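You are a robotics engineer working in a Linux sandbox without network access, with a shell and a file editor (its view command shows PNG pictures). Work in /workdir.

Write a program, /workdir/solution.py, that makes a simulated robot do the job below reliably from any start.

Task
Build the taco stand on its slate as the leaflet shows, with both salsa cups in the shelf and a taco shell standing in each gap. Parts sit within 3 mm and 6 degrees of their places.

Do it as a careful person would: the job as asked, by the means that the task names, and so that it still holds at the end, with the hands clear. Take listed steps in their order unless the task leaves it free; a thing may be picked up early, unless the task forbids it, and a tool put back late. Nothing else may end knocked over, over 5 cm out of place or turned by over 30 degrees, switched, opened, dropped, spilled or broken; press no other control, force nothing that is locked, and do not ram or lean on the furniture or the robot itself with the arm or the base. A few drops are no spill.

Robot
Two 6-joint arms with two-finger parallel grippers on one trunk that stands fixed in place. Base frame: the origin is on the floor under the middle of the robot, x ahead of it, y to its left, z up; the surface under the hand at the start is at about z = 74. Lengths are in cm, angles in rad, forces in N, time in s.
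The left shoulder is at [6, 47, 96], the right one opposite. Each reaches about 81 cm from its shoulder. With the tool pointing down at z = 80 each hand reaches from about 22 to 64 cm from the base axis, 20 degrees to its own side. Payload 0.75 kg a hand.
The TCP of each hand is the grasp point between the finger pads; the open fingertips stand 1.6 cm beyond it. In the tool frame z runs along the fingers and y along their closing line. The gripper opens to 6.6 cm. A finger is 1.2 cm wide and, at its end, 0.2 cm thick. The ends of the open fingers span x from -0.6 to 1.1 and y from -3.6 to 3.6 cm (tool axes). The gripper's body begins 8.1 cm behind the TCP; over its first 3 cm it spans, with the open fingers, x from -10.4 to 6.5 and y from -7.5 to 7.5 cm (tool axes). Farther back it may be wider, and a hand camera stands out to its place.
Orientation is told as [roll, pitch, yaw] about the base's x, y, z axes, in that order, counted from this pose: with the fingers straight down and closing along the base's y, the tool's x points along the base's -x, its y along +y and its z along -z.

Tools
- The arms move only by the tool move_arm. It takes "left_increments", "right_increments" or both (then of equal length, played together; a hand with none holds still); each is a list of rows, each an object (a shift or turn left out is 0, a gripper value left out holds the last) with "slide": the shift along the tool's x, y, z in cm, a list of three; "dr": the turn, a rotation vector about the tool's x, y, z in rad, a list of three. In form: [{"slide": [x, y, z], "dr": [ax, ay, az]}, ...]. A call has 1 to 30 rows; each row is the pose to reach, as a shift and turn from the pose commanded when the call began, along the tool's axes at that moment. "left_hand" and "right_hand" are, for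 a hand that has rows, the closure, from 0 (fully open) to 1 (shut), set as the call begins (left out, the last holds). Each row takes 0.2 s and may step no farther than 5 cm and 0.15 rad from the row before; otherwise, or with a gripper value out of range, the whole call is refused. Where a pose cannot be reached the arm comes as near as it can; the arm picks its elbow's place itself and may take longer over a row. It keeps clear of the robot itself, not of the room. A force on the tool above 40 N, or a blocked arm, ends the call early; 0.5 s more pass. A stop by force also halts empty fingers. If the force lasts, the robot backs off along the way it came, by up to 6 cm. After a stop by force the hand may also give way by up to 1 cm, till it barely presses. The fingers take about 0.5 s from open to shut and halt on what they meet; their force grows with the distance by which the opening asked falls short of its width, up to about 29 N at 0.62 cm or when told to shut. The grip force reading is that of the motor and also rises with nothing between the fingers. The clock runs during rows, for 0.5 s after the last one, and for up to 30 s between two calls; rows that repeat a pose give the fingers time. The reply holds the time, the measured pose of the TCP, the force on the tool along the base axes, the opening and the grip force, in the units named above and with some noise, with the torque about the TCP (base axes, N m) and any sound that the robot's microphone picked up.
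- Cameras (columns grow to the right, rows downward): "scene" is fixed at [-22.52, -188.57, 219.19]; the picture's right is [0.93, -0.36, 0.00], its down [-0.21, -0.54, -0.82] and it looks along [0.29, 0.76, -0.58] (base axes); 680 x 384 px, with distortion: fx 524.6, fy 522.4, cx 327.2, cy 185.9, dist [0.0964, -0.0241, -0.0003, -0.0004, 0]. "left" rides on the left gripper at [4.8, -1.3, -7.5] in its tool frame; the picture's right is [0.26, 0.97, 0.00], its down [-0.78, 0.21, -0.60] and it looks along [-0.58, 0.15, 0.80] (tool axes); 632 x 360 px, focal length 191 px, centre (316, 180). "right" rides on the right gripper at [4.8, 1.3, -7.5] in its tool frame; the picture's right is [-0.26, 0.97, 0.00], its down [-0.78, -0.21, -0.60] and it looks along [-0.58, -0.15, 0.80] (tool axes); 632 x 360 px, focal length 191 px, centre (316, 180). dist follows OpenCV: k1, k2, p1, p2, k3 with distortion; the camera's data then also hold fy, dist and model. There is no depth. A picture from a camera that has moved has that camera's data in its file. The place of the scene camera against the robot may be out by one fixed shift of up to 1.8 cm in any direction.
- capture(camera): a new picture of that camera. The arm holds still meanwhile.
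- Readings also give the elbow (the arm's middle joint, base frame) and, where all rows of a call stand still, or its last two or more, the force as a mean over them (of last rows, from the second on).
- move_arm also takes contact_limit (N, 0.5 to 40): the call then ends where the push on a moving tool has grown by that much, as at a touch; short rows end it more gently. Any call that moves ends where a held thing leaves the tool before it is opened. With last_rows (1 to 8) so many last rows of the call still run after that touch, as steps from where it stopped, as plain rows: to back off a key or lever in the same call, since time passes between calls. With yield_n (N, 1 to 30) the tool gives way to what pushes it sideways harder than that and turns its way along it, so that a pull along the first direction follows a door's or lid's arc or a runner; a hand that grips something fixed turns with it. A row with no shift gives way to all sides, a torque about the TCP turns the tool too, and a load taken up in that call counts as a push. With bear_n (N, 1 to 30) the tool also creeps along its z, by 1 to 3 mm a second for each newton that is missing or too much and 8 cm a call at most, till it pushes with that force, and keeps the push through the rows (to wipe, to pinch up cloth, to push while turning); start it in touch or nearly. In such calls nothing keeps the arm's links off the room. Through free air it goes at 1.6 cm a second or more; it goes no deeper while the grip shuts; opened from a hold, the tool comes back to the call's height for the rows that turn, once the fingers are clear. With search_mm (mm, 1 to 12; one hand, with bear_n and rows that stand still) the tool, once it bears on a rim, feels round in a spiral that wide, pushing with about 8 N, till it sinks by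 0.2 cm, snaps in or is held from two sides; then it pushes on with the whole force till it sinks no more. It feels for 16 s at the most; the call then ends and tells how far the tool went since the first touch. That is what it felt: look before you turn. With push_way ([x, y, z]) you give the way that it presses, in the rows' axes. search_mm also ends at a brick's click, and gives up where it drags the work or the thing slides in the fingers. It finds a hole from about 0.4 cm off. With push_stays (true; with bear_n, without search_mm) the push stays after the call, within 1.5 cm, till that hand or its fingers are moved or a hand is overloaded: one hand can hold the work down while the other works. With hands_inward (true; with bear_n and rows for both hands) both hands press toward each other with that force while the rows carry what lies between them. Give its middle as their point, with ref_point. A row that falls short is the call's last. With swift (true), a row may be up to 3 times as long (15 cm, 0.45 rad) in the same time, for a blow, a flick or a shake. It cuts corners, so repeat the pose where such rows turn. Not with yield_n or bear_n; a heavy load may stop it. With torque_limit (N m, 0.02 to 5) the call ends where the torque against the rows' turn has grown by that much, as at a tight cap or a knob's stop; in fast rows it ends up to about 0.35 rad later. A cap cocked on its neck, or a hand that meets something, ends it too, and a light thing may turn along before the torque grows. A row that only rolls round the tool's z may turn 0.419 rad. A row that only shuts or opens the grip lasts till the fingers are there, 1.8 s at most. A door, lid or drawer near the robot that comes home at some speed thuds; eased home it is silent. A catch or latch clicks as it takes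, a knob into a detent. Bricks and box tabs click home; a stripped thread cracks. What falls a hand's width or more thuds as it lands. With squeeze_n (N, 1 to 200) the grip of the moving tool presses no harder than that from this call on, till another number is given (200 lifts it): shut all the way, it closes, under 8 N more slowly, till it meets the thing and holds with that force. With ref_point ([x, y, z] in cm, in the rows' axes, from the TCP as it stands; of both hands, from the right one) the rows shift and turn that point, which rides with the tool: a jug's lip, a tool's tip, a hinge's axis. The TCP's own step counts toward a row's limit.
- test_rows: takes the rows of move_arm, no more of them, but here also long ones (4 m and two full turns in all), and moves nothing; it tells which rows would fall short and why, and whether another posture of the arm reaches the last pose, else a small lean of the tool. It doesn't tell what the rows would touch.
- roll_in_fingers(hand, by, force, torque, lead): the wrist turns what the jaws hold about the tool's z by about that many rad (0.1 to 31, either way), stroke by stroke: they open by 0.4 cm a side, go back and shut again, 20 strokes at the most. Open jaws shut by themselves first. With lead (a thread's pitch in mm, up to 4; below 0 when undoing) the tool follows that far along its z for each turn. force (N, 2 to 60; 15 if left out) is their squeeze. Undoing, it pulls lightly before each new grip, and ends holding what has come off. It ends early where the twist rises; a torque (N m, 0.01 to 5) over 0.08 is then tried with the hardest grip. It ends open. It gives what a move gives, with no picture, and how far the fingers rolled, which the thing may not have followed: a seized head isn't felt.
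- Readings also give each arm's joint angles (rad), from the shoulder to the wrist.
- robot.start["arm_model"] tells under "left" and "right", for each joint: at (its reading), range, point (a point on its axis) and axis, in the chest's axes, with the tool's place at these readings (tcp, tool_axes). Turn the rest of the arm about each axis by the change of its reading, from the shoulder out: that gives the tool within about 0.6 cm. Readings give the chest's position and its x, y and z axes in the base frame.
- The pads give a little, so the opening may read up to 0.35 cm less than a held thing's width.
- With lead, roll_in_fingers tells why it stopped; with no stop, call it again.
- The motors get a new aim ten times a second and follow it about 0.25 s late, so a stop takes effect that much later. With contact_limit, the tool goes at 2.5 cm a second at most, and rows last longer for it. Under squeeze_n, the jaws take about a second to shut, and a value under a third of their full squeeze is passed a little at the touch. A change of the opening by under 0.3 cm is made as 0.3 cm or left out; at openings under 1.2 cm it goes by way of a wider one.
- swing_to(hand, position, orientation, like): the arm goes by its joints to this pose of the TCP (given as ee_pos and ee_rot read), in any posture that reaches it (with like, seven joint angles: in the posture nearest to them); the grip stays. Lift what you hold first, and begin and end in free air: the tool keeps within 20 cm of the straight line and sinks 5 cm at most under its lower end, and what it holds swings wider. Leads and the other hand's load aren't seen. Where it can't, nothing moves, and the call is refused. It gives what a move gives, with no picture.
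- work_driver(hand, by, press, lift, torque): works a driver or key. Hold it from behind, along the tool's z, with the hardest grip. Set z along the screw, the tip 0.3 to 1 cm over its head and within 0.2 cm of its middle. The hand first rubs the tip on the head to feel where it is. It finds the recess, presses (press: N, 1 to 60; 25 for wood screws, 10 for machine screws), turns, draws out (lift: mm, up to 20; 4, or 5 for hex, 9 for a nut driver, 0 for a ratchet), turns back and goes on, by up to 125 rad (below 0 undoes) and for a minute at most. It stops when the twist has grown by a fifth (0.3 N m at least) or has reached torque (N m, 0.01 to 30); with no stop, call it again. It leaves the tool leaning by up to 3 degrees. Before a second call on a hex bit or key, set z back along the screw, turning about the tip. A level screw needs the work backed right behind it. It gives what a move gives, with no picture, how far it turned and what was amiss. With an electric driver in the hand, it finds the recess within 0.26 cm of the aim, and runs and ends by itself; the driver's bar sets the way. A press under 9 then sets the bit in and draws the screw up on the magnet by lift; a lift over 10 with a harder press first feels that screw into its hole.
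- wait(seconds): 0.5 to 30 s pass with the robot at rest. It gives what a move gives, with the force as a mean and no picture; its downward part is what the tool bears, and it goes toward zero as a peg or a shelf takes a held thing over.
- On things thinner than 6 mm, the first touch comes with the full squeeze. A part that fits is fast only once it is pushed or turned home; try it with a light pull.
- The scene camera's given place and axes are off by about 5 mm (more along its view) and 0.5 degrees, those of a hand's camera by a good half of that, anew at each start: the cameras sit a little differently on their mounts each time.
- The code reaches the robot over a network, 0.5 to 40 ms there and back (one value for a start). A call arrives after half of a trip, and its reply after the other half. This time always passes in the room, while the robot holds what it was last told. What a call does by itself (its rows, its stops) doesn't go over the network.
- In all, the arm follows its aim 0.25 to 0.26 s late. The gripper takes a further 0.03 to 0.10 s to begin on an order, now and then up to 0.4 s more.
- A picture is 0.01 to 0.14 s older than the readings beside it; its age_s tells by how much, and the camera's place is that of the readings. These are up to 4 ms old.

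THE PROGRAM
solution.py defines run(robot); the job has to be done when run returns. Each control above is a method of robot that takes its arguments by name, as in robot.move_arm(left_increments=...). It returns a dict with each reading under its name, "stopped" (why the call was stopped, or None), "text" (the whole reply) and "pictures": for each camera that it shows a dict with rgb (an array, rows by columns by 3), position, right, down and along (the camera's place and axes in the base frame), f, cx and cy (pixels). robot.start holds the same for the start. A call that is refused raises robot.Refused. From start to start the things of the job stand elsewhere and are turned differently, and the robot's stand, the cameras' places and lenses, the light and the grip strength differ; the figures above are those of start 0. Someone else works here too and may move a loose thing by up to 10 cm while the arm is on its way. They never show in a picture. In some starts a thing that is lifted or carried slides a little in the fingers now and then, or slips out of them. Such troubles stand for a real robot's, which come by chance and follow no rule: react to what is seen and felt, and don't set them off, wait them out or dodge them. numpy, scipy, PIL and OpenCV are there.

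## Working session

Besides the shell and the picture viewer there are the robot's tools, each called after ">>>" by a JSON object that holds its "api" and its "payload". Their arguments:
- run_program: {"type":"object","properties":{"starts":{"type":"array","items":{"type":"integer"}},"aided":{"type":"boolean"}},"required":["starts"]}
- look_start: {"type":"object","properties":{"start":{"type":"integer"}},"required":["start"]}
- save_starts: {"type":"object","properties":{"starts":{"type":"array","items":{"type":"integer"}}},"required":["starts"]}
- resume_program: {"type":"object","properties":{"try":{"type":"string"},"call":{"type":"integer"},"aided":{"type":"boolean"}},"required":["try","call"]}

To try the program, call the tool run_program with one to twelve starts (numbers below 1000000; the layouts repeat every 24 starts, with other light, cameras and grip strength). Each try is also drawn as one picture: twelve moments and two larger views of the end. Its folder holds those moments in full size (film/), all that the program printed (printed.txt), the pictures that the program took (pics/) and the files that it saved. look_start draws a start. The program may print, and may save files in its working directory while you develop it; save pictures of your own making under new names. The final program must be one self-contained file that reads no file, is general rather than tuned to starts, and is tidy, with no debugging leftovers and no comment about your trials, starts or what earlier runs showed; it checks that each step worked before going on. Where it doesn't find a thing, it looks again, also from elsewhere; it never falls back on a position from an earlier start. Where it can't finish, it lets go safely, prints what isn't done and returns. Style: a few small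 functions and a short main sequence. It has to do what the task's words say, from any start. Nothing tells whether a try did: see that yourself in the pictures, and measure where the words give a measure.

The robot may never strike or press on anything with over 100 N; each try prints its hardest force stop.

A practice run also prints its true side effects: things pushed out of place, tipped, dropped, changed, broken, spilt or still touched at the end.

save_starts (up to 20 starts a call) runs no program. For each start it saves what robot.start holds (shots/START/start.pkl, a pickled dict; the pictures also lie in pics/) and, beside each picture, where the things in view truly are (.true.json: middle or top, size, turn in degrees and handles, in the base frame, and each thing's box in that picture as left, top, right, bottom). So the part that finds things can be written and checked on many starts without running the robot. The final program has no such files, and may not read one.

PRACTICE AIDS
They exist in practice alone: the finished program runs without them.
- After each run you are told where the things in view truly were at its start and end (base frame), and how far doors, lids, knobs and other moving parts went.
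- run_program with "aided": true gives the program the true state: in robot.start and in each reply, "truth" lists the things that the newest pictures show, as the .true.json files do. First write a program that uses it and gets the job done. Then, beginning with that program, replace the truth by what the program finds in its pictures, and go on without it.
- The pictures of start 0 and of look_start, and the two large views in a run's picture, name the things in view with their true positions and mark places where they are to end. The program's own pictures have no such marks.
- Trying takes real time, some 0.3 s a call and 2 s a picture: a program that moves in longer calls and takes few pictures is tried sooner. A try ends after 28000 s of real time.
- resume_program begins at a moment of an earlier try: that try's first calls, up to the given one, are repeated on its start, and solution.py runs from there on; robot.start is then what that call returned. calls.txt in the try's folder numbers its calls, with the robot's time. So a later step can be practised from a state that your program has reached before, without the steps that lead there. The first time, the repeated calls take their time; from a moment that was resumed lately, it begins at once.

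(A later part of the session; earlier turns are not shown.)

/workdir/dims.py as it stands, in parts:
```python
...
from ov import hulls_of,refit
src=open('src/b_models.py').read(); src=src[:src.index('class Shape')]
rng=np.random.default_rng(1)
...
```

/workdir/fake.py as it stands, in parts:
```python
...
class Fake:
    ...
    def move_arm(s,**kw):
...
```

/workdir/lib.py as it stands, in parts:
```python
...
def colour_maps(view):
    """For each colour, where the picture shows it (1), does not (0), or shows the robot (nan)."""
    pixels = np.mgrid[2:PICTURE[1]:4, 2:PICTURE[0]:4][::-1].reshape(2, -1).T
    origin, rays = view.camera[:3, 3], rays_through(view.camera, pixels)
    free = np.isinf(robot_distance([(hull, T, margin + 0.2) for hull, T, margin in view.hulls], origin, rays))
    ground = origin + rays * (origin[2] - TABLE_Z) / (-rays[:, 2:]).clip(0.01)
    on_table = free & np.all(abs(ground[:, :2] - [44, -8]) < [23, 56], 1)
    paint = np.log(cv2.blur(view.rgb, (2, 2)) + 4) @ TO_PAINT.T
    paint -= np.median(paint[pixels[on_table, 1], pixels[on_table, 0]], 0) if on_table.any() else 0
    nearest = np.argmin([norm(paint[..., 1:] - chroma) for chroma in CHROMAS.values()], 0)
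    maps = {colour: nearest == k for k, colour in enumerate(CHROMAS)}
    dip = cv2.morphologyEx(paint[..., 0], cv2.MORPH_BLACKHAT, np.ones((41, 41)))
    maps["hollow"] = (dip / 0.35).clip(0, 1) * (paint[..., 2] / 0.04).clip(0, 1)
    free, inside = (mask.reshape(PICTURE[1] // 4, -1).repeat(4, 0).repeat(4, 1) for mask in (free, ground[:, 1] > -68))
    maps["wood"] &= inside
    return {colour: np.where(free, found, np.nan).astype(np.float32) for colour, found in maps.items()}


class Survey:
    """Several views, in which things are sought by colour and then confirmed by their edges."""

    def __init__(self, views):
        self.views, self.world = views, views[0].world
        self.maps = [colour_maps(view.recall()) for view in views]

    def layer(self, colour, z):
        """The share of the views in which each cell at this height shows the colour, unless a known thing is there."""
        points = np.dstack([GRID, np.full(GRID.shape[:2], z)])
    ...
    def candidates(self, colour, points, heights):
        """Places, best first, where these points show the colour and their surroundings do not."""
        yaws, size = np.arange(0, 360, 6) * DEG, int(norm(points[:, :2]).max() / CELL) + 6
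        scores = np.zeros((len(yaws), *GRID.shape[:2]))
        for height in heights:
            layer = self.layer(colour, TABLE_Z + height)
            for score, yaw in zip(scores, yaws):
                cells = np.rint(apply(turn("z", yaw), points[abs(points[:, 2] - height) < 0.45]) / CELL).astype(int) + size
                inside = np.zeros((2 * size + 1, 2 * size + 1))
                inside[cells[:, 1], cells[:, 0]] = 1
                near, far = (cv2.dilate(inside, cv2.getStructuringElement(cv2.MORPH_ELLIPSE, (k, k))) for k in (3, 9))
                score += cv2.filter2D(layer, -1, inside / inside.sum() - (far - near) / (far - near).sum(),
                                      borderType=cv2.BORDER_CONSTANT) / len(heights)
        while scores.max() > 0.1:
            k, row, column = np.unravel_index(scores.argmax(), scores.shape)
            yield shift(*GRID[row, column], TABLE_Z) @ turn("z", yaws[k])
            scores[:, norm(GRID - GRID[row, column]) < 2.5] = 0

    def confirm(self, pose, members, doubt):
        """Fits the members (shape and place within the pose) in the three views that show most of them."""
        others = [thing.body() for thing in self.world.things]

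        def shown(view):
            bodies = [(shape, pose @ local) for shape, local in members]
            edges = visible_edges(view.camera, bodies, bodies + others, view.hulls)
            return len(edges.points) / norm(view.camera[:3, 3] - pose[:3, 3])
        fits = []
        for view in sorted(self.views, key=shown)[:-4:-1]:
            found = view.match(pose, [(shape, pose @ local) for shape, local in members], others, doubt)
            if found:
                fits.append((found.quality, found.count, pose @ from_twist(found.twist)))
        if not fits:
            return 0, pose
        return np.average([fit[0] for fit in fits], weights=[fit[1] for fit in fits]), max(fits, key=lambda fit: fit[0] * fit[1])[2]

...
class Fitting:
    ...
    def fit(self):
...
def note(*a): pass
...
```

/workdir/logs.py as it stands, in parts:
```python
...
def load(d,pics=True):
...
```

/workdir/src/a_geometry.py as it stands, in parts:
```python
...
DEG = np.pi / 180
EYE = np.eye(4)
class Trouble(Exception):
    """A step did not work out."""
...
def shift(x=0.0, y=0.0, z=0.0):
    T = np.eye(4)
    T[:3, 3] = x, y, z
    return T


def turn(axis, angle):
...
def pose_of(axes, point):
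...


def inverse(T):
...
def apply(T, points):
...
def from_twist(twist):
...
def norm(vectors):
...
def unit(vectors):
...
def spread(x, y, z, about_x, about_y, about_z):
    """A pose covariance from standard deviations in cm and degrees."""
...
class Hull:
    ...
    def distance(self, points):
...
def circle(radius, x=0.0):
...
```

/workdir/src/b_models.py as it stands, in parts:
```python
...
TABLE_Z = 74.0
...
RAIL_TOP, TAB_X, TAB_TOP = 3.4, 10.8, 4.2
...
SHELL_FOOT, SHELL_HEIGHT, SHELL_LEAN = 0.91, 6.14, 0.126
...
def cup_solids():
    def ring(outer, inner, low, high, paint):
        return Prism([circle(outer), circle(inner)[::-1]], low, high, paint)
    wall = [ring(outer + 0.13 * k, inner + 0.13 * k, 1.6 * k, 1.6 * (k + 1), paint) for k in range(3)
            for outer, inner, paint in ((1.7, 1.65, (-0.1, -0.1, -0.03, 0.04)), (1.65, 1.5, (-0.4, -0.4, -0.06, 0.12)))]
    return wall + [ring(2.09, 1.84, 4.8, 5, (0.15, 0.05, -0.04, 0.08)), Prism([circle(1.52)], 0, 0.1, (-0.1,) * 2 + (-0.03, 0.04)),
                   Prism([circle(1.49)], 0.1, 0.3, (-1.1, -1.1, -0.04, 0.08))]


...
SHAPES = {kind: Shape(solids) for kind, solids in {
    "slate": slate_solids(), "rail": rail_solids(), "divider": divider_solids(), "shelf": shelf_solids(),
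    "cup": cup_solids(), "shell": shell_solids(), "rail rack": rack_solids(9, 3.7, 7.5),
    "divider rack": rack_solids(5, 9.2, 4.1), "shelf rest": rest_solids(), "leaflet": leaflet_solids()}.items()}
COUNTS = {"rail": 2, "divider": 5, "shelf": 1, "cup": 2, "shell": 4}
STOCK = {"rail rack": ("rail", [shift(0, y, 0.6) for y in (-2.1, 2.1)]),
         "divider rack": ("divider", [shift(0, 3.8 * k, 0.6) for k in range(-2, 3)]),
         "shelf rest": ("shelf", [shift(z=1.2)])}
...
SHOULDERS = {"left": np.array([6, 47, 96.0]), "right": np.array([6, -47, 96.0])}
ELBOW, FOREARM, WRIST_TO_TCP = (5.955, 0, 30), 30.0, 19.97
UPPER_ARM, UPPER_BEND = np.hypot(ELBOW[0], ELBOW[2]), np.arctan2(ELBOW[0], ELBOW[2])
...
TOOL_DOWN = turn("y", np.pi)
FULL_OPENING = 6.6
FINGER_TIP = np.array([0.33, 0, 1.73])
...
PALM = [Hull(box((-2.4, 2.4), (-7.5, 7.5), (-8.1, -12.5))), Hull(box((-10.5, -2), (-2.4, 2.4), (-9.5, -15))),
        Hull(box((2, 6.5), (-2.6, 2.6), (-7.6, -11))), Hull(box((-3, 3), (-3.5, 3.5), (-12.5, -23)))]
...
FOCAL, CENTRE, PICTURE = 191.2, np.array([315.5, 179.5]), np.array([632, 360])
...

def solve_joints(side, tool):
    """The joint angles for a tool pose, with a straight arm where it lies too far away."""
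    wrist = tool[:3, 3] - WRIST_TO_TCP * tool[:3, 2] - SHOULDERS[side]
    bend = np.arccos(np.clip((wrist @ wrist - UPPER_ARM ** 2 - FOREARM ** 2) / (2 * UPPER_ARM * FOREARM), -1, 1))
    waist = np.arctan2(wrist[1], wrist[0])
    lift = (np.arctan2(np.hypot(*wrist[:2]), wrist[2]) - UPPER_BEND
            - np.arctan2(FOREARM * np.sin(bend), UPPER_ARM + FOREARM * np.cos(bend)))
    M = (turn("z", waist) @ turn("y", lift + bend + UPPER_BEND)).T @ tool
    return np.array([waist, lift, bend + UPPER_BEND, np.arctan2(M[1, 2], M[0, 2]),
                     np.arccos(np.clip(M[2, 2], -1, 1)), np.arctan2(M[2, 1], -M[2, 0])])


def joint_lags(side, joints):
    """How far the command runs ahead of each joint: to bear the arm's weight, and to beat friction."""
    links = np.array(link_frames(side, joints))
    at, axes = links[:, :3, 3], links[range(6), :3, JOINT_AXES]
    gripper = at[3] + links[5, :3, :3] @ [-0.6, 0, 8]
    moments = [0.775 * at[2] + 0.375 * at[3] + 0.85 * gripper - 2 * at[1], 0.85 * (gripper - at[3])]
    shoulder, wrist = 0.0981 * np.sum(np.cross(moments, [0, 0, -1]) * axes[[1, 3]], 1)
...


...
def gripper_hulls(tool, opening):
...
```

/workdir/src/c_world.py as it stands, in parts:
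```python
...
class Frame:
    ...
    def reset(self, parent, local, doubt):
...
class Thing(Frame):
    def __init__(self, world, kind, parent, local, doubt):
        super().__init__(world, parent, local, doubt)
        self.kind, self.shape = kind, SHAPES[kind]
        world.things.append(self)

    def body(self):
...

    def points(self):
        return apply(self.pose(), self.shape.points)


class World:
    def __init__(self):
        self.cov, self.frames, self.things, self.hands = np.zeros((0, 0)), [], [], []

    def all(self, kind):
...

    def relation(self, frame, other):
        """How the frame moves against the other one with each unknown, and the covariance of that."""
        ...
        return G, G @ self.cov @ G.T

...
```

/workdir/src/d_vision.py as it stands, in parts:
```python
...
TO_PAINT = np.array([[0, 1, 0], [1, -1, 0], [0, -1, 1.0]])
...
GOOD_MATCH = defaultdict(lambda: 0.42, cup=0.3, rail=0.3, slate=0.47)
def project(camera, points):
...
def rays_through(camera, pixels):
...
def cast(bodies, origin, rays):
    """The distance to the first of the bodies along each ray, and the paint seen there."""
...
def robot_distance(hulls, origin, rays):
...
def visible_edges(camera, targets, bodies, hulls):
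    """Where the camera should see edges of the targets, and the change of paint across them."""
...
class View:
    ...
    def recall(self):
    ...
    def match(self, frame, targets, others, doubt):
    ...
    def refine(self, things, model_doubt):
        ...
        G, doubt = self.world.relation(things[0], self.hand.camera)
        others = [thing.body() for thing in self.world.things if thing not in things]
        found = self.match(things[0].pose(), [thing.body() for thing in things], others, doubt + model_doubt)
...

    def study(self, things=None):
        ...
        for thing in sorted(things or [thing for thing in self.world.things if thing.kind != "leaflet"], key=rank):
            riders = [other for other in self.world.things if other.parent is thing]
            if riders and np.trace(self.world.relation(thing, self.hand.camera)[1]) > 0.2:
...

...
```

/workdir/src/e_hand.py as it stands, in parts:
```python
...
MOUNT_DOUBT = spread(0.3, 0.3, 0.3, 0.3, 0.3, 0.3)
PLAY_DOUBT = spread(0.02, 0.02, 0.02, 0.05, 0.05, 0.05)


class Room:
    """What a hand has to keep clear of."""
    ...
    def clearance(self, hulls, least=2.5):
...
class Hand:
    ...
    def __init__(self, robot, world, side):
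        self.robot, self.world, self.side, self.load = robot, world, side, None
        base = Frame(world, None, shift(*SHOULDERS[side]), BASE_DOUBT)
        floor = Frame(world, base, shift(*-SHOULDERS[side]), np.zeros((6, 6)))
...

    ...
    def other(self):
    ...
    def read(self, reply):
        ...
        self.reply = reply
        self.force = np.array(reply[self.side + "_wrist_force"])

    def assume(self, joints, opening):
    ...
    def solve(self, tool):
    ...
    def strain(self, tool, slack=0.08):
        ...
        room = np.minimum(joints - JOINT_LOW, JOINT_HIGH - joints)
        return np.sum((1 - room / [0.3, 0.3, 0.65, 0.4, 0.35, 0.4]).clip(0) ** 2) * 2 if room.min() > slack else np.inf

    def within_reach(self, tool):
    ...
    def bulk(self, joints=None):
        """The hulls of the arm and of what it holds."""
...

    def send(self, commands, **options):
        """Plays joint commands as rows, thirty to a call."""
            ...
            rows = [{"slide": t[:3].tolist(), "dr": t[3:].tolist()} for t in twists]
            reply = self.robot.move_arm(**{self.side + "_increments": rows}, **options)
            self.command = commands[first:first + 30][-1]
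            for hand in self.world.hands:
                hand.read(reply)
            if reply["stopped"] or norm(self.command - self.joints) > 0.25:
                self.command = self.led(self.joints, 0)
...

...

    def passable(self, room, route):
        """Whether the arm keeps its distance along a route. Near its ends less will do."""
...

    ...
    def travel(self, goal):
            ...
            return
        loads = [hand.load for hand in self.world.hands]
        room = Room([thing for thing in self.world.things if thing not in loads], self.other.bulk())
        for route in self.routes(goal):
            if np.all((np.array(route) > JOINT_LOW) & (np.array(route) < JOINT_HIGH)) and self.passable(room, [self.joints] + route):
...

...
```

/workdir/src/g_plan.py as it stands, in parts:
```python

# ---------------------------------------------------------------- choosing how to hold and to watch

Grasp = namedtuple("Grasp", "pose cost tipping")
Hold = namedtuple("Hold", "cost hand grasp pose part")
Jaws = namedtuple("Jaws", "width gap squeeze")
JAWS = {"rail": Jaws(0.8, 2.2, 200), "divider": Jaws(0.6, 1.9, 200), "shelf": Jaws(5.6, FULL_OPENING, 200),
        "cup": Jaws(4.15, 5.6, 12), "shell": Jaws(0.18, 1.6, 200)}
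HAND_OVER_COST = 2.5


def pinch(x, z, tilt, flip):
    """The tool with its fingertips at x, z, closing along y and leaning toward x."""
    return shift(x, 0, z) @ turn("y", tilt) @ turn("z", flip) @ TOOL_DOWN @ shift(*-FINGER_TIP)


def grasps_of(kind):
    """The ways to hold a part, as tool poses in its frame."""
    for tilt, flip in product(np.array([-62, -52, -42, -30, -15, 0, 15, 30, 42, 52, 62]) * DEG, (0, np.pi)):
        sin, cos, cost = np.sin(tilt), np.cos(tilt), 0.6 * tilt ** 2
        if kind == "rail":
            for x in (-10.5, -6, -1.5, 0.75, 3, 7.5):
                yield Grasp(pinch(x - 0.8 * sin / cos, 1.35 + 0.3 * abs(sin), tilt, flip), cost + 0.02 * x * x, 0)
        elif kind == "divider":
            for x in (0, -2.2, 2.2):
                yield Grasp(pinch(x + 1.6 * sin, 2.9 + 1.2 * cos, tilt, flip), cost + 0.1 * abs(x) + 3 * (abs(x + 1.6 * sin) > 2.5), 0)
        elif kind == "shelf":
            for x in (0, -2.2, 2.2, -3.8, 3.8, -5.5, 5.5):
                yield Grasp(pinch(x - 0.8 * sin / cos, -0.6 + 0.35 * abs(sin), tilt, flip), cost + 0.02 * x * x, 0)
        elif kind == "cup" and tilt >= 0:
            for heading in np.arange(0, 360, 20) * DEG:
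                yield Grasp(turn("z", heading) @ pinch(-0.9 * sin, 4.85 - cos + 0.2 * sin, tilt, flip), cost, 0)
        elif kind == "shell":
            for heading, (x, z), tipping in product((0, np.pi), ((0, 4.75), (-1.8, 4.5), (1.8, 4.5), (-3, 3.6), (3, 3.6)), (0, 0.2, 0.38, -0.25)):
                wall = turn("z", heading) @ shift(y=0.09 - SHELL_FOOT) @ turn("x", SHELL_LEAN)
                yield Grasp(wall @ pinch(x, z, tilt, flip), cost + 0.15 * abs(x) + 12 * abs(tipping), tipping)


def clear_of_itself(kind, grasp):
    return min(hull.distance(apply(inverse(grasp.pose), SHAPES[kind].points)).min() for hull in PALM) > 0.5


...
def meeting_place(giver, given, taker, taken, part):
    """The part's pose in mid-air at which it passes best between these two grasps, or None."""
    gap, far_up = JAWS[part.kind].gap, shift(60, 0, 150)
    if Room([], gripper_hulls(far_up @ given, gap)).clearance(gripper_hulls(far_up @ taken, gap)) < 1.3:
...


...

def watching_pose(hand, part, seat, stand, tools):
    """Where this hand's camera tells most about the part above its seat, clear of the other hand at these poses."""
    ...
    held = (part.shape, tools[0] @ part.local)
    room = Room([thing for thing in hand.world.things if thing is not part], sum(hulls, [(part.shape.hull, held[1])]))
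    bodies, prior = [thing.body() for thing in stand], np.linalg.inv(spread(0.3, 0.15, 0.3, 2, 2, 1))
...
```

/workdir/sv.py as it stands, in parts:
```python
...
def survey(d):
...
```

```bash
cd /workdir && cp -r src tmp/src_v1 && python - <<'E'
def sub(f,*pairs):
    s=open(f).read()
    for a,b in pairs:
        assert a in s,(f,a)
        s=s.replace(a,b)
    open(f,'w').write(s)
sub('src/a_geometry.py',('''    T = np.eye(4)
    T[i, i] = T[j, j] = np.cos(angle)
    T[j, i] = np.sin(angle)
    T[i, j] = -T[j, i]
''','''    T = EYE + np.zeros(np.shape(angle) + (1, 1))
    T[..., i, i] = T[..., j, j] = np.cos(angle)
    T[..., j, i] = np.sin(angle)
    T[..., i, j] = -T[..., j, i]
'''))
s=open('src/b_models.py').read()
a=s.index('def solve_joints'); b=s.index('def joint_lags')
s=s[:a]+'''def solve_joints(side, tool):
    """The joint angles for one tool pose or many, with a straight arm where it lies too far away."""
    x, y, z = (tool[..., :3, 3] - WRIST_TO_TCP * tool[..., :3, 2] - SHOULDERS[side]).T
    bend = np.arccos(np.clip((x * x + y * y + z * z - UPPER_ARM ** 2 - FOREARM ** 2) / (2 * UPPER_ARM * FOREARM), -1, 1))
    waist = np.arctan2(y, x)
    lift = (np.arctan2(np.hypot(x, y), z) - UPPER_BEND
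            - np.arctan2(FOREARM * np.sin(bend), UPPER_ARM + FOREARM * np.cos(bend)))
    M = turn("y", -lift - bend - UPPER_BEND) @ turn("z", -waist) @ tool
    return np.array([waist, lift, bend + UPPER_BEND, np.arctan2(M[..., 1, 2], M[..., 0, 2]),
                     np.arccos(np.clip(M[..., 2, 2], -1, 1)), np.arctan2(M[..., 2, 1], -M[..., 2, 0])]).T


'''+s[b:]
s=s.replace('(1.65, 1.5, (','(1.65, 1.49, (').replace('circle(1.49)], 0.1, 0.3','circle(1.48)], 0.1, 0.25').replace('ring(2.09, 1.84','ring(2.1, 1.85')
open('src/b_models.py','w').write(s)
sub('src/c_world.py',('''        self.kind, self.shape = kind, SHAPES[kind]
''','''        self.kind, self.shape, self.seat = kind, SHAPES[kind], None
'''),('''    def points(self):
        return apply(self.pose(), self.shape.points)
''','''    def points(self):
        return apply(self.pose(), self.shape.points)

    def middle(self):
        return apply(self.pose(), self.shape.middle)
'''),('''        self.cov, self.frames, self.things, self.hands = np.zeros((0, 0)), [], [], []
''','''        self.cov, self.frames, self.things, self.hands, self.slate = np.zeros((0, 0)), [], [], [], None
'''),('''    def relation(self''','''    def without(self, *things):
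        return [thing for thing in self.things if thing not in things]

    def riders(self, support):
        return [thing for thing in self.things if thing.parent is support]

    def forget(self, thing):
        """Gives up what is known of a thing's place, and of a rack that it leaves empty."""
        self.things = self.without(thing)
        if thing.parent in self.things and thing.parent.kind in STOCK and not self.riders(thing.parent):
            self.things = self.without(thing.parent)

    def relation(self'''))
sub('src/d_vision.py',('others = [thing.body() for thing in self.world.things if thing not in things]','others = [thing.body() for thing in self.world.without(*things)]'),
('riders = [other for other in self.world.things if other.parent is thing]','riders = self.world.riders(thing)'))
sub('src/e_hand.py',('''        self.force = np.array(reply[self.side + "_wrist_force"])
''','''        self.force = np.array(reply[self.side + "_wrist_force"])  # dev
'''),('''        return np.sum((1 - room / [0.3, 0.3, 0.65, 0.4, 0.35, 0.4]).clip(0) ** 2) * 2 if room.min() > slack else np.inf
''','''        return np.where(room.min(-1) > slack, 2 * np.sum((1 - room / COMFORT).clip(0) ** 2, -1), np.inf)
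'''),('''PLAY_DOUBT = spread(0.02, 0.02, 0.02, 0.05, 0.05, 0.05)
''','''PLAY_DOUBT = spread(0.02, 0.02, 0.02, 0.05, 0.05, 0.05)
COMFORT = np.array([0.3, 0.3, 0.65, 0.4, 0.35, 0.4])
'''),('''        self.robot, self.world, self.side, self.load = robot, world, side, None
''','''        self.robot, self.world, self.side, self.load, self.grasp = robot, world, side, None, None
'''),('''    def send(self, commands, **options):''','''    def spans(self, grasp):
        """Whether the shut jaws stand as far apart as this grasp needs."""
        slack = 0.3 + 0.04 * grasp.width
        return max(grasp.width - slack - 0.15, 0.06) < self.opening < grasp.width + slack

    def send(self, commands, **options):'''),
('''            reply = self.robot.move_arm(**{self.side + "_increments": rows}, **options)
''','''            try:
                reply = self.robot.move_arm(**{self.side + "_increments": rows}, **options)
            except self.robot.Refused as refusal:
                raise Trouble(f"a move of the {self.side} arm was refused: {refusal}")
'''),('''        loads = [hand.load for hand in self.world.hands]
        room = Room([thing for thing in self.world.things if thing not in loads], self.other.bulk())
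''','''        room = self.room()
'''),('''    def passable(self''','''    def room(self):
        return Room(self.world.without(self.load, self.other.load), self.other.bulk())

    def passable(self'''))
E
cat > src/f_find.py <<'E'


# ---------------------------------------------------------------- finding things on the table

CELL = 0.5
GRID = np.stack(np.meshgrid(np.arange(18, 86, CELL), np.arange(-70, 52, CELL)), -1)
PATCHES = np.mgrid[2:PICTURE[1]:4, 2:PICTURE[0]:4][::-1].reshape(2, -1).T
CHROMAS = {"table": (0, 0), "grey": (-0.06, 0.14), "wood": (0.2, -0.27), "green": (-0.5, -0.38),
           "red": (0.8, 0.06), "yellow": (0.23, -0.62)}
COLOURS = defaultdict(lambda: "wood", slate="grey", leaflet="grey", divider="green", shelf="red", shell="yellow", cup="hollow")
SEARCH_DOUBT = spread(0.7, 0.7, 0.1, 0.5, 0.5, 5)
STANDING_DOUBT = spread(0.7, 0.7, 0.02, 0.05, 0.05, 4)
FALLEN_DOUBT = spread(0.5, 0.5, 0.5, 6, 6, 6)


def patchwork(values):
    return values.reshape(PICTURE[1] // 4, -1).repeat(4, 0).repeat(4, 1).astype(np.float32)


def colour_maps(view):
    """For each colour, where the picture shows it (1), does not (0), or shows the robot (nan)."""
    origin, rays = view.camera[:3, 3], rays_through(view.camera, PATCHES)
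    free = np.isinf(robot_distance([(hull, T, margin + 0.2) for hull, T, margin in view.hulls], origin, rays))
    ground = origin + rays * (origin[2] - TABLE_Z) / (-rays[:, 2:]).clip(0.01)
    on_table = free & np.all(abs(ground[:, :2] - [44, -8]) < [23, 56], 1)
    paint = np.log(cv2.blur(view.rgb, (2, 2)) + 4) @ TO_PAINT.T
    paint -= np.median(paint[PATCHES[on_table, 1], PATCHES[on_table, 0]], 0) if on_table.any() else 0
    nearest = np.argmin([norm(paint[..., 1:] - chroma) for chroma in CHROMAS.values()], 0)
    maps = {colour: nearest == k for k, colour in enumerate(CHROMAS)}
    maps["dark"] = (cv2.morphologyEx(paint[..., 0], cv2.MORPH_BLACKHAT, np.ones((41, 41))) / 0.35).clip(0, 1)
    maps["hollow"] = maps["dark"] * (paint[..., 2] / 0.04).clip(0, 1)
    maps["wood"] = maps["wood"] * patchwork(ground[:, 1] > -68)
    return {colour: np.where(patchwork(free), found, np.nan).astype(np.float32) for colour, found in maps.items()}


class Evidence:
    """Where in space the views show a colour that no known thing accounts for."""

    def __init__(self, survey, colour):
        things, self.pictures = survey.world.things, []
        self.known = cKDTree(np.concatenate([np.zeros((1, 3))] + [thing.points() for thing in things]))
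        self.berth = 1.8 if colour == "hollow" else 0.35
        for view, maps in zip(survey.views, survey.maps):
            alike, others = (cast([thing.body() for thing in things if (COLOURS[thing.kind] == colour) == same],
                                  view.camera[:3, 3], rays_through(view.camera, PATCHES))[0] for same in (True, False))
            covered = cv2.dilate(patchwork(np.isfinite(alike)), np.ones((7, 7)))
            self.pictures.append((view.camera, np.dstack([np.where(covered, np.nan, maps[colour]), patchwork(others.clip(0, 999))])))

    def share(self, points):
        """For a table of points, the share of the views that show the colour there."""
        total, count = 0, 0.3
        for camera, picture in self.pictures:
            seen = cv2.remap(picture, project(camera, points).astype(np.float32), None, cv2.INTER_NEAREST)
            counts = np.isfinite(seen[..., 0]) & (seen[..., 1] > norm(points - camera[:3, 3]) - 1)
            total, count = total + np.where(counts, seen[..., 0], 0), count + counts
        return total / count

    def layer(self, height):
        points = np.dstack([GRID, np.full(GRID.shape[:2], TABLE_Z + height)])
        return self.share(points) * np.isinf(self.known.query(points, distance_upper_bound=self.berth)[0])

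    def standing(self, points, heights):
        """Places, best first, where these points show the colour and their surroundings do not."""
        yaws, size = np.arange(0, 360, 6) * DEG, int(norm(points[:, :2]).max() / CELL) + 6
        scores = np.zeros((len(yaws), *GRID.shape[:2]))
        for height in heights:
            layer = self.layer(height)
            for score, yaw in zip(scores, yaws):
                cells = np.rint(apply(turn("z", yaw), points[abs(points[:, 2] - height) < 0.45]) / CELL).astype(int) + size
                inside = np.zeros((2 * size + 1, 2 * size + 1))
                inside[cells[:, 1], cells[:, 0]] = 1
                near, far = (cv2.dilate(inside, cv2.getStructuringElement(cv2.MORPH_ELLIPSE, (k, k))) for k in (3, 9))
                score += cv2.filter2D(layer, -1, inside / inside.sum() - (far - near) / (far - near).sum(),
                                      borderType=cv2.BORDER_CONSTANT) / len(heights)
        while scores.max() > 0.1:
            k, row, column = np.unravel_index(scores.argmax(), scores.shape)
            yield shift(*GRID[row, column], TABLE_Z) @ turn("z", yaws[k])
            scores[:, norm(GRID - GRID[row, column]) < 2.5] = 0

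    def tumbled(self, shape):
        """Poses in which a part may have come to lie, from the largest heaps of its colour on."""
        field = np.dstack([self.layer(height) for height in np.arange(0.25, 12, CELL)])
        heaps, random = cv2.GaussianBlur(np.sum(field ** 4, 2), (0, 0), 4), np.random.default_rng(0)
        while heaps.max() > 0.3:
            spot = GRID[np.unravel_index(heaps.argmax(), heaps.shape)]
            heaps[norm(GRID - spot) < 0.7 * shape.radius] = 0
            for _ in range(3):
                pose = swarm_into(field, shape, spot, random)
                for flip in (EYE, turn("x", np.pi), turn("y", np.pi), turn("z", np.pi)):
                    yield pose @ flip @ shift(*-shape.middle)


def swarm_into(field, shape, spot, random):
    """Draws a swarm of poses of a part's middle, near a spot, as low as may be into the cells that show its colour."""
    points, corner = (shape.points - shape.middle)[::len(shape.points) // 120], np.r_[GRID[0, 0], TABLE_Z + 0.25]
    turns = Rotation.from_quat(random.standard_normal((1500, 4))).as_matrix()
    places = np.r_[spot, TABLE_Z + 2] + random.normal(0, 1.5, (1500, 3))
    for scale in 0.8 ** np.arange(14):
        offsets = points @ turns.transpose(0, 2, 1)
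        places[:, 2] = np.maximum(places[:, 2], TABLE_Z - offsets[..., 2].min(1))
        cells = np.rint((places[:, None] + offsets - corner) / CELL).astype(int).clip(0, np.array(field.shape)[[1, 0, 2]] - 1)
        scores = field[cells[..., 1], cells[..., 0], cells[..., 2]].mean(1) - 0.01 * places[:, 2]
        best = np.argsort(-scores)[:100].repeat(15)
        found = pose_of(turns[best[0]], places[best[0]])
        turns = Rotation.from_rotvec(random.normal(0, 1.5 * scale / shape.radius, (1500, 3))).as_matrix() @ turns[best]
        places = places[best] + random.normal(0, 0.8 * scale, (1500, 3))
    return found


class Survey:
    """Several views, in which things are sought by colour and then confirmed by their edges."""

    def __init__(self, views):
        self.views, self.world = views, views[0].world
        self.maps = [colour_maps(view.recall()) for view in views]

    def confirm(self, pose, members, doubt):
        """Fits the members (shape and place within the pose) in the three views that show most of them."""
        others = [thing.body() for thing in self.world.things]

        def shown(view):
            bodies = [(shape, pose @ local) for shape, local in members]
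            edges = visible_edges(view.camera, bodies, bodies + others, view.hulls)
            return len(edges.points) / norm(view.camera[:3, 3] - pose[:3, 3])
        fits = []
        for view in sorted(self.views, key=shown)[:-4:-1]:
            found = view.match(pose, [(shape, pose @ local) for shape, local in members], others, doubt)
            if found:
                fits.append((found.quality, found.count, pose @ from_twist(found.twist)))
        if not fits:
            return 0, pose
        return np.average([fit[0] for fit in fits], weights=[fit[1] for fit in fits]), max(fits, key=lambda fit: fit[0] * fit[1])[2]

    def best(self, kind, guesses, members, doubt, batch):
        """The best fitting pose among the guesses, which are tried batch by batch, or None."""
        fits = [(0, None)]
        for count, guess in enumerate(guesses, 1):
            quality, pose = self.confirm(guess, members, doubt)
            middle = apply(pose @ members[0][1], SHAPES[kind].middle)
            if all(norm(middle - thing.middle()) > 2.5 for thing in self.world.all(kind)):
                fits.append((quality / GOOD_MATCH[kind], pose))
            if count % batch == 0 and max(fit[0] for fit in fits) > 1.25:
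                break
        quality, pose = max(fits, key=lambda fit: fit[0])
        note('seek', kind, len(fits) - 1, '%.2f' % quality, pose is not None and pose[:3, 3])  # dev
        return pose if quality > 1.05 else None

    def seek_standing(self, kind, places=(EYE,), support=None, doubt=SEARCH_DOUBT):
        """Where parts of this kind stand on the table, at these places on a support."""
        members = [(SHAPES[kind], place) for place in places] + ([(SHAPES[support], EYE)] if support else [])
        points = np.concatenate([apply(place, SHAPES[kind].points) for place in places])
        top = points[:, 2].max()
        heights = [top - 0.1] if kind in ("slate", "shelf", "cup") else [0.45 * top, 0.8 * top]
        guesses = (pose @ turn("z", way) for pose in islice(Evidence(self, COLOURS[kind]).standing(points, heights), 12)
                   for way in ((0, np.pi) if kind == "rail" else (0,)))
        pose = self.best(kind, guesses, members, doubt, 2)
        return pose if pose is None else shift(*pose[:2, 3], TABLE_Z) @ turn("z", np.arctan2(pose[1, 0], pose[0, 0]))

    def seek_fallen(self, kind):
        shape = SHAPES[kind]
        middle = shift(*shape.middle)
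        guesses = (pose @ middle for pose in islice(Evidence(self, COLOURS[kind]).tumbled(shape), 36))
        pose = self.best(kind, guesses, [(shape, inverse(middle))], FALLEN_DOUBT, 12)
        if pose is None:
            return None
        return pose @ turn("x", np.pi * (kind == "shelf" and pose[2, 2] < 0)) @ inverse(middle)

    def study(self):
        for view in self.views:
            view.recall().study()
        for view in self.views:
            view.recall()

    def shows(self, thing):
        """False where the views that should show most of the thing do not."""
        matches = [view.matches[thing] for view in self.views if view.matches.get(thing)]
        largest = sorted(matches, key=lambda match: -match.count)[:3]
        note('shows', thing.kind, [(round(float(m.quality), 2), m.count) for m in largest]) if largest and np.mean([m.quality for m in largest]) < 1.1 * GOOD_MATCH[thing.kind] else 0  # dev
        return not largest or largest[0].count < 40 or np.mean([match.quality for match in largest]) > 0.85 * GOOD_MATCH[thing.kind]


def find_slate(survey):
    """Finds the slate, at first or after it was moved with all that stands on it."""
    world = survey.world
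    stand = [world.slate] + world.riders(world.slate) if world.slate else []
    if any(survey.shows(thing) for thing in stand):
        return
    world.things = world.without(*stand)
    pose = survey.seek_standing("slate", doubt=spread(2, 2, 1, 2, 2, 6))
    world.things += stand
    if pose is None:
        raise Trouble("the slate is not to be seen")
    world.slate = world.slate or Thing(world, "slate", None, pose, STANDING_DOUBT)
    world.slate.reset(None, pose @ turn("z", np.pi * (pose[1, 0] > 0)), 6 * STANDING_DOUBT)
    survey.study()


def find_leaflet(survey):
    """The leaflet is only an obstacle. It is told by its two rows of four pictures, with blank paper round them."""
    columns, rows = 10.4 * np.arange(-1.5, 2), (5.9, 18.7)
    printed = [(u + du, v, 0) for u, v, du in product(columns, rows, (-2, 0, 2))]
    blank = [(u + du, v + dv, 0) for u, v, (du, dv) in product(columns, rows, ((0, -4.3), (0, 4.3), (5.2, 0), (-5.2, 0)))]
    evidence, slate, sheet = Evidence(survey, "dark"), survey.world.slate.pose(), SHAPES["leaflet"].solids[0].frame
    origins = np.c_[GRID[::2, ::2].reshape(-1, 2), np.full(GRID[::2, ::2, 0].size, TABLE_Z)]
    origins = origins[np.all(abs(apply(inverse(slate), origins)[:, :2] - [0, 21]) < [30, 13], 1)]
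    yaws = np.arange(-120, -59, 4) * DEG
    scores = np.array([np.subtract(*(evidence.share(origins[:, None] + apply(turn("z", yaw) @ sheet, np.array(points))).mean(1)
                                     for points in (printed, blank))) for yaw in yaws])
    k, index = np.unravel_index(scores.argmax(), scores.shape)
    Thing(survey.world, "leaflet", None, shift(*origins[index]) @ turn("z", yaws[k]), np.zeros((6, 6)))


def missing(world):
    return [kind for kind in COUNTS if len(world.all(kind)) < COUNTS[kind]]


def find_parts(survey):
    """Adds the parts that the world lacks: in their racks, standing on the table, or fallen."""
    world = survey.world
    for rack, (kind, places) in STOCK.items():
        if not world.all(kind) and (pose := survey.seek_standing(kind, places, rack)) is not None:
            support = Thing(world, rack, None, pose, STANDING_DOUBT)
            for place in places:
                Thing(world, kind, support, place, spread(0.1, 0.05, 0.02, 1, 0.2, 0.3))
            survey.study()
    for kind in ("shell", "cup"):
        while kind in missing(world) and (pose := survey.seek_standing(kind)) is not None:
            Thing(world, kind, None, pose, STANDING_DOUBT)
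    for kind in COUNTS:
        while kind in missing(world) and (pose := survey.seek_fallen(kind)) is not None:
            Thing(world, kind, None, pose, FALLEN_DOUBT / 2)
    survey.study()
E
python - <<'E'
s=open('/workdir/src/g_plan.py').read()
w=s[s.index('def watching_pose'):]
w=w.replace('JAWS[part.kind].gap','gap_for(worker.grasp)').replace('[thing for thing in hand.world.things if thing is not part]','hand.world.without(part)')
new='''

# ---------------------------------------------------------------- choosing how to hold and to watch

Grasp = namedtuple("Grasp", "pose width cost tipping", defaults=[0, 0])
Hold = namedtuple("Hold", "cost hand grasp pose part")
SQUEEZE = defaultdict(lambda: 200, cup=12)
HAND_OVER_COST = 2.5
TILTS = np.array([0, 15, 30, 42, 52, 62]) * DEG


def pinch(x, z, tilt, flip):
    """The tool with its fingertips at x, z, closing along y and leaning toward x."""
    return shift(x, 0, z) @ turn("y", tilt) @ turn("z", flip) @ TOOL_DOWN @ shift(*-FINGER_TIP)


def astride(x, z, slant, depth, tilt, flip):
    """The tool over either face of a lying part, closing on its edges along z, slanted toward x."""
    return [shift(x, 0, z) @ turn("y", slant) @ turn("x", face * 90 * DEG) @ pinch(0, 0.5 * abs(np.sin(tilt)) - depth, tilt, flip)
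            for face in (1, -1)]


def rail_grasps(tilt, flip):
    for x in (-10.6, -6, -1.4, 0.9, 3.2, 7.6):
        yield Grasp(pinch(x - 0.8 * np.tan(tilt), 1.35 + 0.3 * abs(np.sin(tilt)), tilt, flip), 0.8, 0.02 * x * x)
    for x in (-6, -1.4, 3.2):
        yield from (Grasp(pose, RAIL_TOP, 1 + 0.02 * x * x) for pose in astride(x, RAIL_TOP / 2, 0, 0.3, tilt, flip))


def divider_grasps(tilt, flip):
    for x in (0, -2.2, 2.2):
        tips = x + 1.6 * np.sin(tilt)
        yield Grasp(pinch(tips, 2.9 + 1.2 * np.cos(tilt), tilt, flip), 0.6, 0.1 * abs(x) + 3 * (abs(tips) > 2.5))
    for way in (1, -1):
        yield from (Grasp(pose, 5.8, 1 + 2 * abs(tilt)) for pose in astride(2.96 * way, 2.8, 0.27 * way, 0.22, tilt, flip))


def shelf_grasps(tilt, flip):
    for x, z in product((0, -2.2, 2.2, -3.8, 3.8, -5.5, 5.5), (-0.6, 0.1)):
        yield Grasp(pinch(x + (z - 0.2) * np.tan(tilt), z + 0.45 * abs(np.sin(tilt)), tilt, flip), 5.6, 0.02 * x * x + (z > 0))


def cup_grasps(tilt, flip):
    sin, cos = np.sin(tilt), np.cos(tilt)
    for heading in turn("z", np.arange(0, 360, 20) * DEG) if tilt >= 0 else []:
        yield Grasp(heading @ pinch(-0.9 * sin, 4.85 - cos + 0.2 * sin, tilt, flip), 4.15)
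        yield Grasp(heading @ shift(z=2) @ pinch(-0.9 * np.sin(1.4 + 1.5 * tilt), -0.9 * np.cos(1.4 + 1.5 * tilt), 1.4 + 1.5 * tilt, flip), 3.75, 1)


def shell_grasps(tilt, flip):
    for heading in (EYE, turn("z", np.pi)):
        wall = heading @ shift(y=0.09 - SHELL_FOOT) @ turn("x", SHELL_LEAN)
        for (x, z), tipping in product(((0, 4.75), (-1.8, 4.5), (1.8, 4.5), (-3, 3.6), (3, 3.6)), (0, 0.2, 0.38, -0.25)):
            yield Grasp(wall @ pinch(x, z, tilt, flip), 0.18, 0.15 * abs(x) + 12 * abs(tipping), tipping)
        for way in (1, -1):
            yield Grasp(wall @ astride(1.9 * way, 2.9, 0.12 * way, 1.0, tilt, flip)[0], 5.9, 1)
    yield Grasp(turn("x", np.pi) @ pinch(0, -0.9, tilt, flip), 2.0, 1)


def all_grasps(kind, grasps_at):
    """The ways to hold a part, as tool poses in its frame."""
    return [grasp._replace(cost=grasp.cost + 0.6 * tilt ** 2) for tilt, flip in product(np.union1d(TILTS, -TILTS), (0, np.pi))
            for grasp in grasps_at(tilt, flip)
            if min(hull.distance(apply(inverse(grasp.pose), SHAPES[kind].points)).min() for hull in PALM) > 0.5]


GRASPS = {kind: all_grasps(kind, grasps_at) for kind, grasps_at in zip(
    COUNTS, (rail_grasps, divider_grasps, shelf_grasps, cup_grasps, shell_grasps))}


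def gap_for(grasp, extra=1.4):
    return min(max(grasp.width + extra, 1.25), FULL_OPENING)


def approach_of(pose, grasp):
    """The tool just before it shuts. A shell out of reach is met aslant and tips into line in the jaws."""
    if not grasp.tipping:
        return pose @ grasp.pose
    pivot = shift(*FINGER_TIP) @ shift(z=-0.7)
    along = grasp.pose[:3, :3].T @ np.cross(grasp.pose[:3, 3] * [0, 1, 0], [0, 0, -1])
    return pose @ grasp.pose @ pivot @ from_twist([0, 0, 0, *(unit(along) * grasp.tipping)]) @ inverse(pivot)


def backed(tool, distance):
    """Drawn back between the jaws' planes, half upward and half along the fingers."""
    return tool @ shift(*distance / 2 * (tool[2, :3] * [1, 0, 1] - [0, 0, 1]))


def crowding(room, hand, tool, opening):
    hulls = hand.hulls(hand.solve(tool), opening)
    tips = room.clearance(hulls[0:4:2], 0.8)
    rest = room.clearance(hulls[1:4:2] + hulls[4:], 2.0) if tips > 0.04 else 0
    return 2 * (0.8 - tips) + 10 * max(0.2 - tips, 0) + 0.6 * (2.0 - rest) if rest > 0.6 else np.inf


def holds_of(part, poses, grasps, room, extra, hands):
    """The hands' ways to hold the part in one of these poses."""
    holds = []
    for hand, pose in product(hands, poses):
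        tools = np.array([approach_of(pose, grasp) for grasp in grasps])
        for grasp, tool, strain in zip(grasps, tools, hand.strain(tools)):
            if strain < np.inf and hand.strain(np.array([backed(tool, 4), shift(z=3) @ tool]), 0.02).sum() < np.inf:
                cost = grasp.cost + strain + crowding(room, hand, tool, gap_for(grasp, extra))
                if cost < np.inf and crowding(room, hand, backed(tool, 3), gap_for(grasp, extra)) < np.inf:
                    holds.append(Hold(cost, hand, grasp, pose, part))
    return holds


def same_places(kind, seat):
    turns = {"rail": [0], "cup": np.arange(0, 360, 40) * DEG}.get(kind, [0, np.pi])
    return [seat @ turn("z", angle) for angle in turns]


MEETINGS = np.array([shift(x, y, z) @ turn("z", yaw) @ turn("x", roll) @ turn("y", pitch) for x, y, z, yaw, roll, pitch in product(
    (34, 42), (-7, 0, 7), (84, 89, 95), np.arange(-50, 51, 25) * DEG, (-0.35, 0, 0.35), np.arange(0, 360, 20) * DEG)])


def meeting_place(holds):
    """The part's pose in mid-air at which it passes best between these two holds, or None."""
    part, far_up = holds[0].part, shift(60, 0, 150)
    first, second = (gripper_hulls(far_up @ hold.grasp.pose, gap_for(hold.grasp)) for hold in holds)
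    if Room([], first).clearance(second) < 1.2:
        return None
    left, right = (hold.grasp.pose for hold in sorted(holds, key=lambda hold: hold.hand.side))
    across = unit(right[:3, 2] - left[:3, 2])
    up = unit(np.cross(across, np.cross(left[:3, 2] + right[:3, 2] + 0.01 * left[:3, 0], across)))
    poses = MEETINGS @ inverse(pose_of(np.c_[np.cross(across, up), across, up], (left[:3, 3] + right[:3, 3]) / 2))
    costs = 0.03 * (poses[:, 2, 3] + abs(poses[:, 1, 3])) + sum(
        hold.hand.strain(poses @ hold.grasp.pose @ shift(z=z), 0.12) / 2 for hold in holds for z in (0, -7))
    things = Room(part.world.without(part))
    for pose in poses[np.argsort(costs)[:min(40, np.isfinite(costs).sum())]]:
        first, second = (hold.hand.hulls(hold.hand.solve(pose @ hold.grasp.pose), gap_for(hold.grasp)) for hold in holds)
        if things.clearance([(part.shape.hull, pose)] + first + second, 3) > 2.5 and Room([], first).clearance(second) > 1.1:
            return pose
    return None


def choose_route(picks, places, patience=600):
    """The best holds for taking and for setting, each with the place where it takes over from the other hand."""
    picks, places = ({(hold.hand.side, *hold.grasp.pose.ravel()): hold for hold in sorted(holds, key=lambda hold: -hold.cost)}
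                     for holds in (picks, places))
    direct = min(((pick.cost + places[key].cost, pick, places[key]) for key, pick in picks.items() if key in places),
                 key=lambda route: route[0], default=(np.inf,))
    pairs = [(pick.cost + place.cost + HAND_OVER_COST, pick, place) for pick, place in product(picks.values(), places.values())
             if pick.hand is not place.hand and pick.grasp.pose[:3, 2] @ place.grasp.pose[:3, 2] < 0.35]
    for cost, pick, place in sorted(pairs, key=lambda pair: pair[0])[:patience]:
        if cost < direct[0] and (meeting := meeting_place([pick, place])) is not None:
            return [(pick, None), (place, meeting)]
    return [(hold, None) for hold in direct[1:]]


def detour(picks, places, grasps):
    """A route on which the other hand holds the part for a while, so that the first can take it another way."""
    holds = [Hold(grasp.cost, hand, grasp, None, picks[0].part) for hand in picks[0].part.world.hands for grasp in grasps]
    for hold in sorted(holds, key=lambda hold: hold.cost)[::len(holds) // 250 + 1]:
        if (there := choose_route(picks, [hold], 12)) and (back := choose_route([hold._replace(part=there[0][0].part)], places, 12)):
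            return there + back[1:]
    return []


def plan(parts, seat, shuffle):
    """Chooses one of the parts and the holds that take it to the seat. Shuffling the costs gives a fresh choice."""
    world, kind = parts[0].world, parts[0].kind
    straight = [grasp for grasp in GRASPS[kind] if not grasp.tipping]
    held = [Hold(0, hand, Grasp(inverse(hand.load.local), hand.grasp.width), None, hand.load) for hand in world.hands if hand.load]
    places = shuffle(holds_of(parts[0], same_places(kind, seat), straight + [hold.grasp for hold in held],
                              Room(world.without(*parts)), 0.9, world.hands))
    for grasps in (straight, GRASPS[kind]):
        picks = held or shuffle([hold for part in parts for hold in holds_of(
            part, [part.pose()], grasps, Room(world.without(part)), 1.4, world.hands)])
        if route := choose_route(picks, places):
            return route
    if picks and places and (route := detour(picks, places, straight)):
        return route
    raise Trouble(f"no way to hold the {kind} reaches its place")


'''
open('/workdir/src/g_plan.py','w').write(new+w)
E
cat t9.py
```

```text
# offline planning on true layouts
from sv import *
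import time,sys
def scene(n):
    r=type('R',(),{})(); r.start=pickle.load(open(f'shots/{n}/start.pkl','rb')); w=World(); H=[Hand(r,w,s) for s in('left','right')]
    for h in H: h.assume(h.solve(h.home),6.6)
    TT=true_things(tr.truth(n)); Z=np.zeros((6,6)); T=[T for k,T in TT if k=='slate'][0]
    slate=Thing(w,'slate',None,T@turn('z',np.pi*(T[1,0]>0)),Z)
    for rack,(kind,places) in STOCK.items():
        Ts=[T for k,T in TT if k==kind]; C=Ts[0].copy(); C[:3,3]=np.mean([T[:3,3] for T in Ts],0); C[2,3]=74
        r=Thing(w,rack,None,C,Z)
        for p in places: Thing(w,kind,r,p,Z)
    for k,T in TT:
        if k in('cup','shell'): Thing(w,k,None,T,Z)
    return w,H,slate
def desc(h):
    T=h.pose@h.grasp.pose; return '%s%.0f%s%s'%(h.hand.side[0],np.degrees(np.arccos(-T[2,2])),'/%.1f'%h.cost if h.cost>2 else '','t%.2f'%h.grasp.tipping if h.grasp.tipping else '')
if __name__=='__main__':
  for n in eval(sys.argv[1]):
    w,H,slate=scene(n); t0=time.time(); out=[]
    for kind,local in SEATS:
        seat=slate.pose()@local; loose=[t for t in w.all(kind) if t.parent is not slate]
        if not loose: out.append('MISSING'); continue
        try:
            a,b,m=plan(loose,seat); out.append(kind[:1]+':'+desc(a)+'>'+desc(b))
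            a.part.reset(slate,local,np.zeros((6,6)))
        except Trouble as e: out.append(kind+' FAIL'); loose[0].reset(slate,local,np.zeros((6,6)))
    print(n,'%.0fs'%(time.time()-t0),' '.join(out),flush=True)
```

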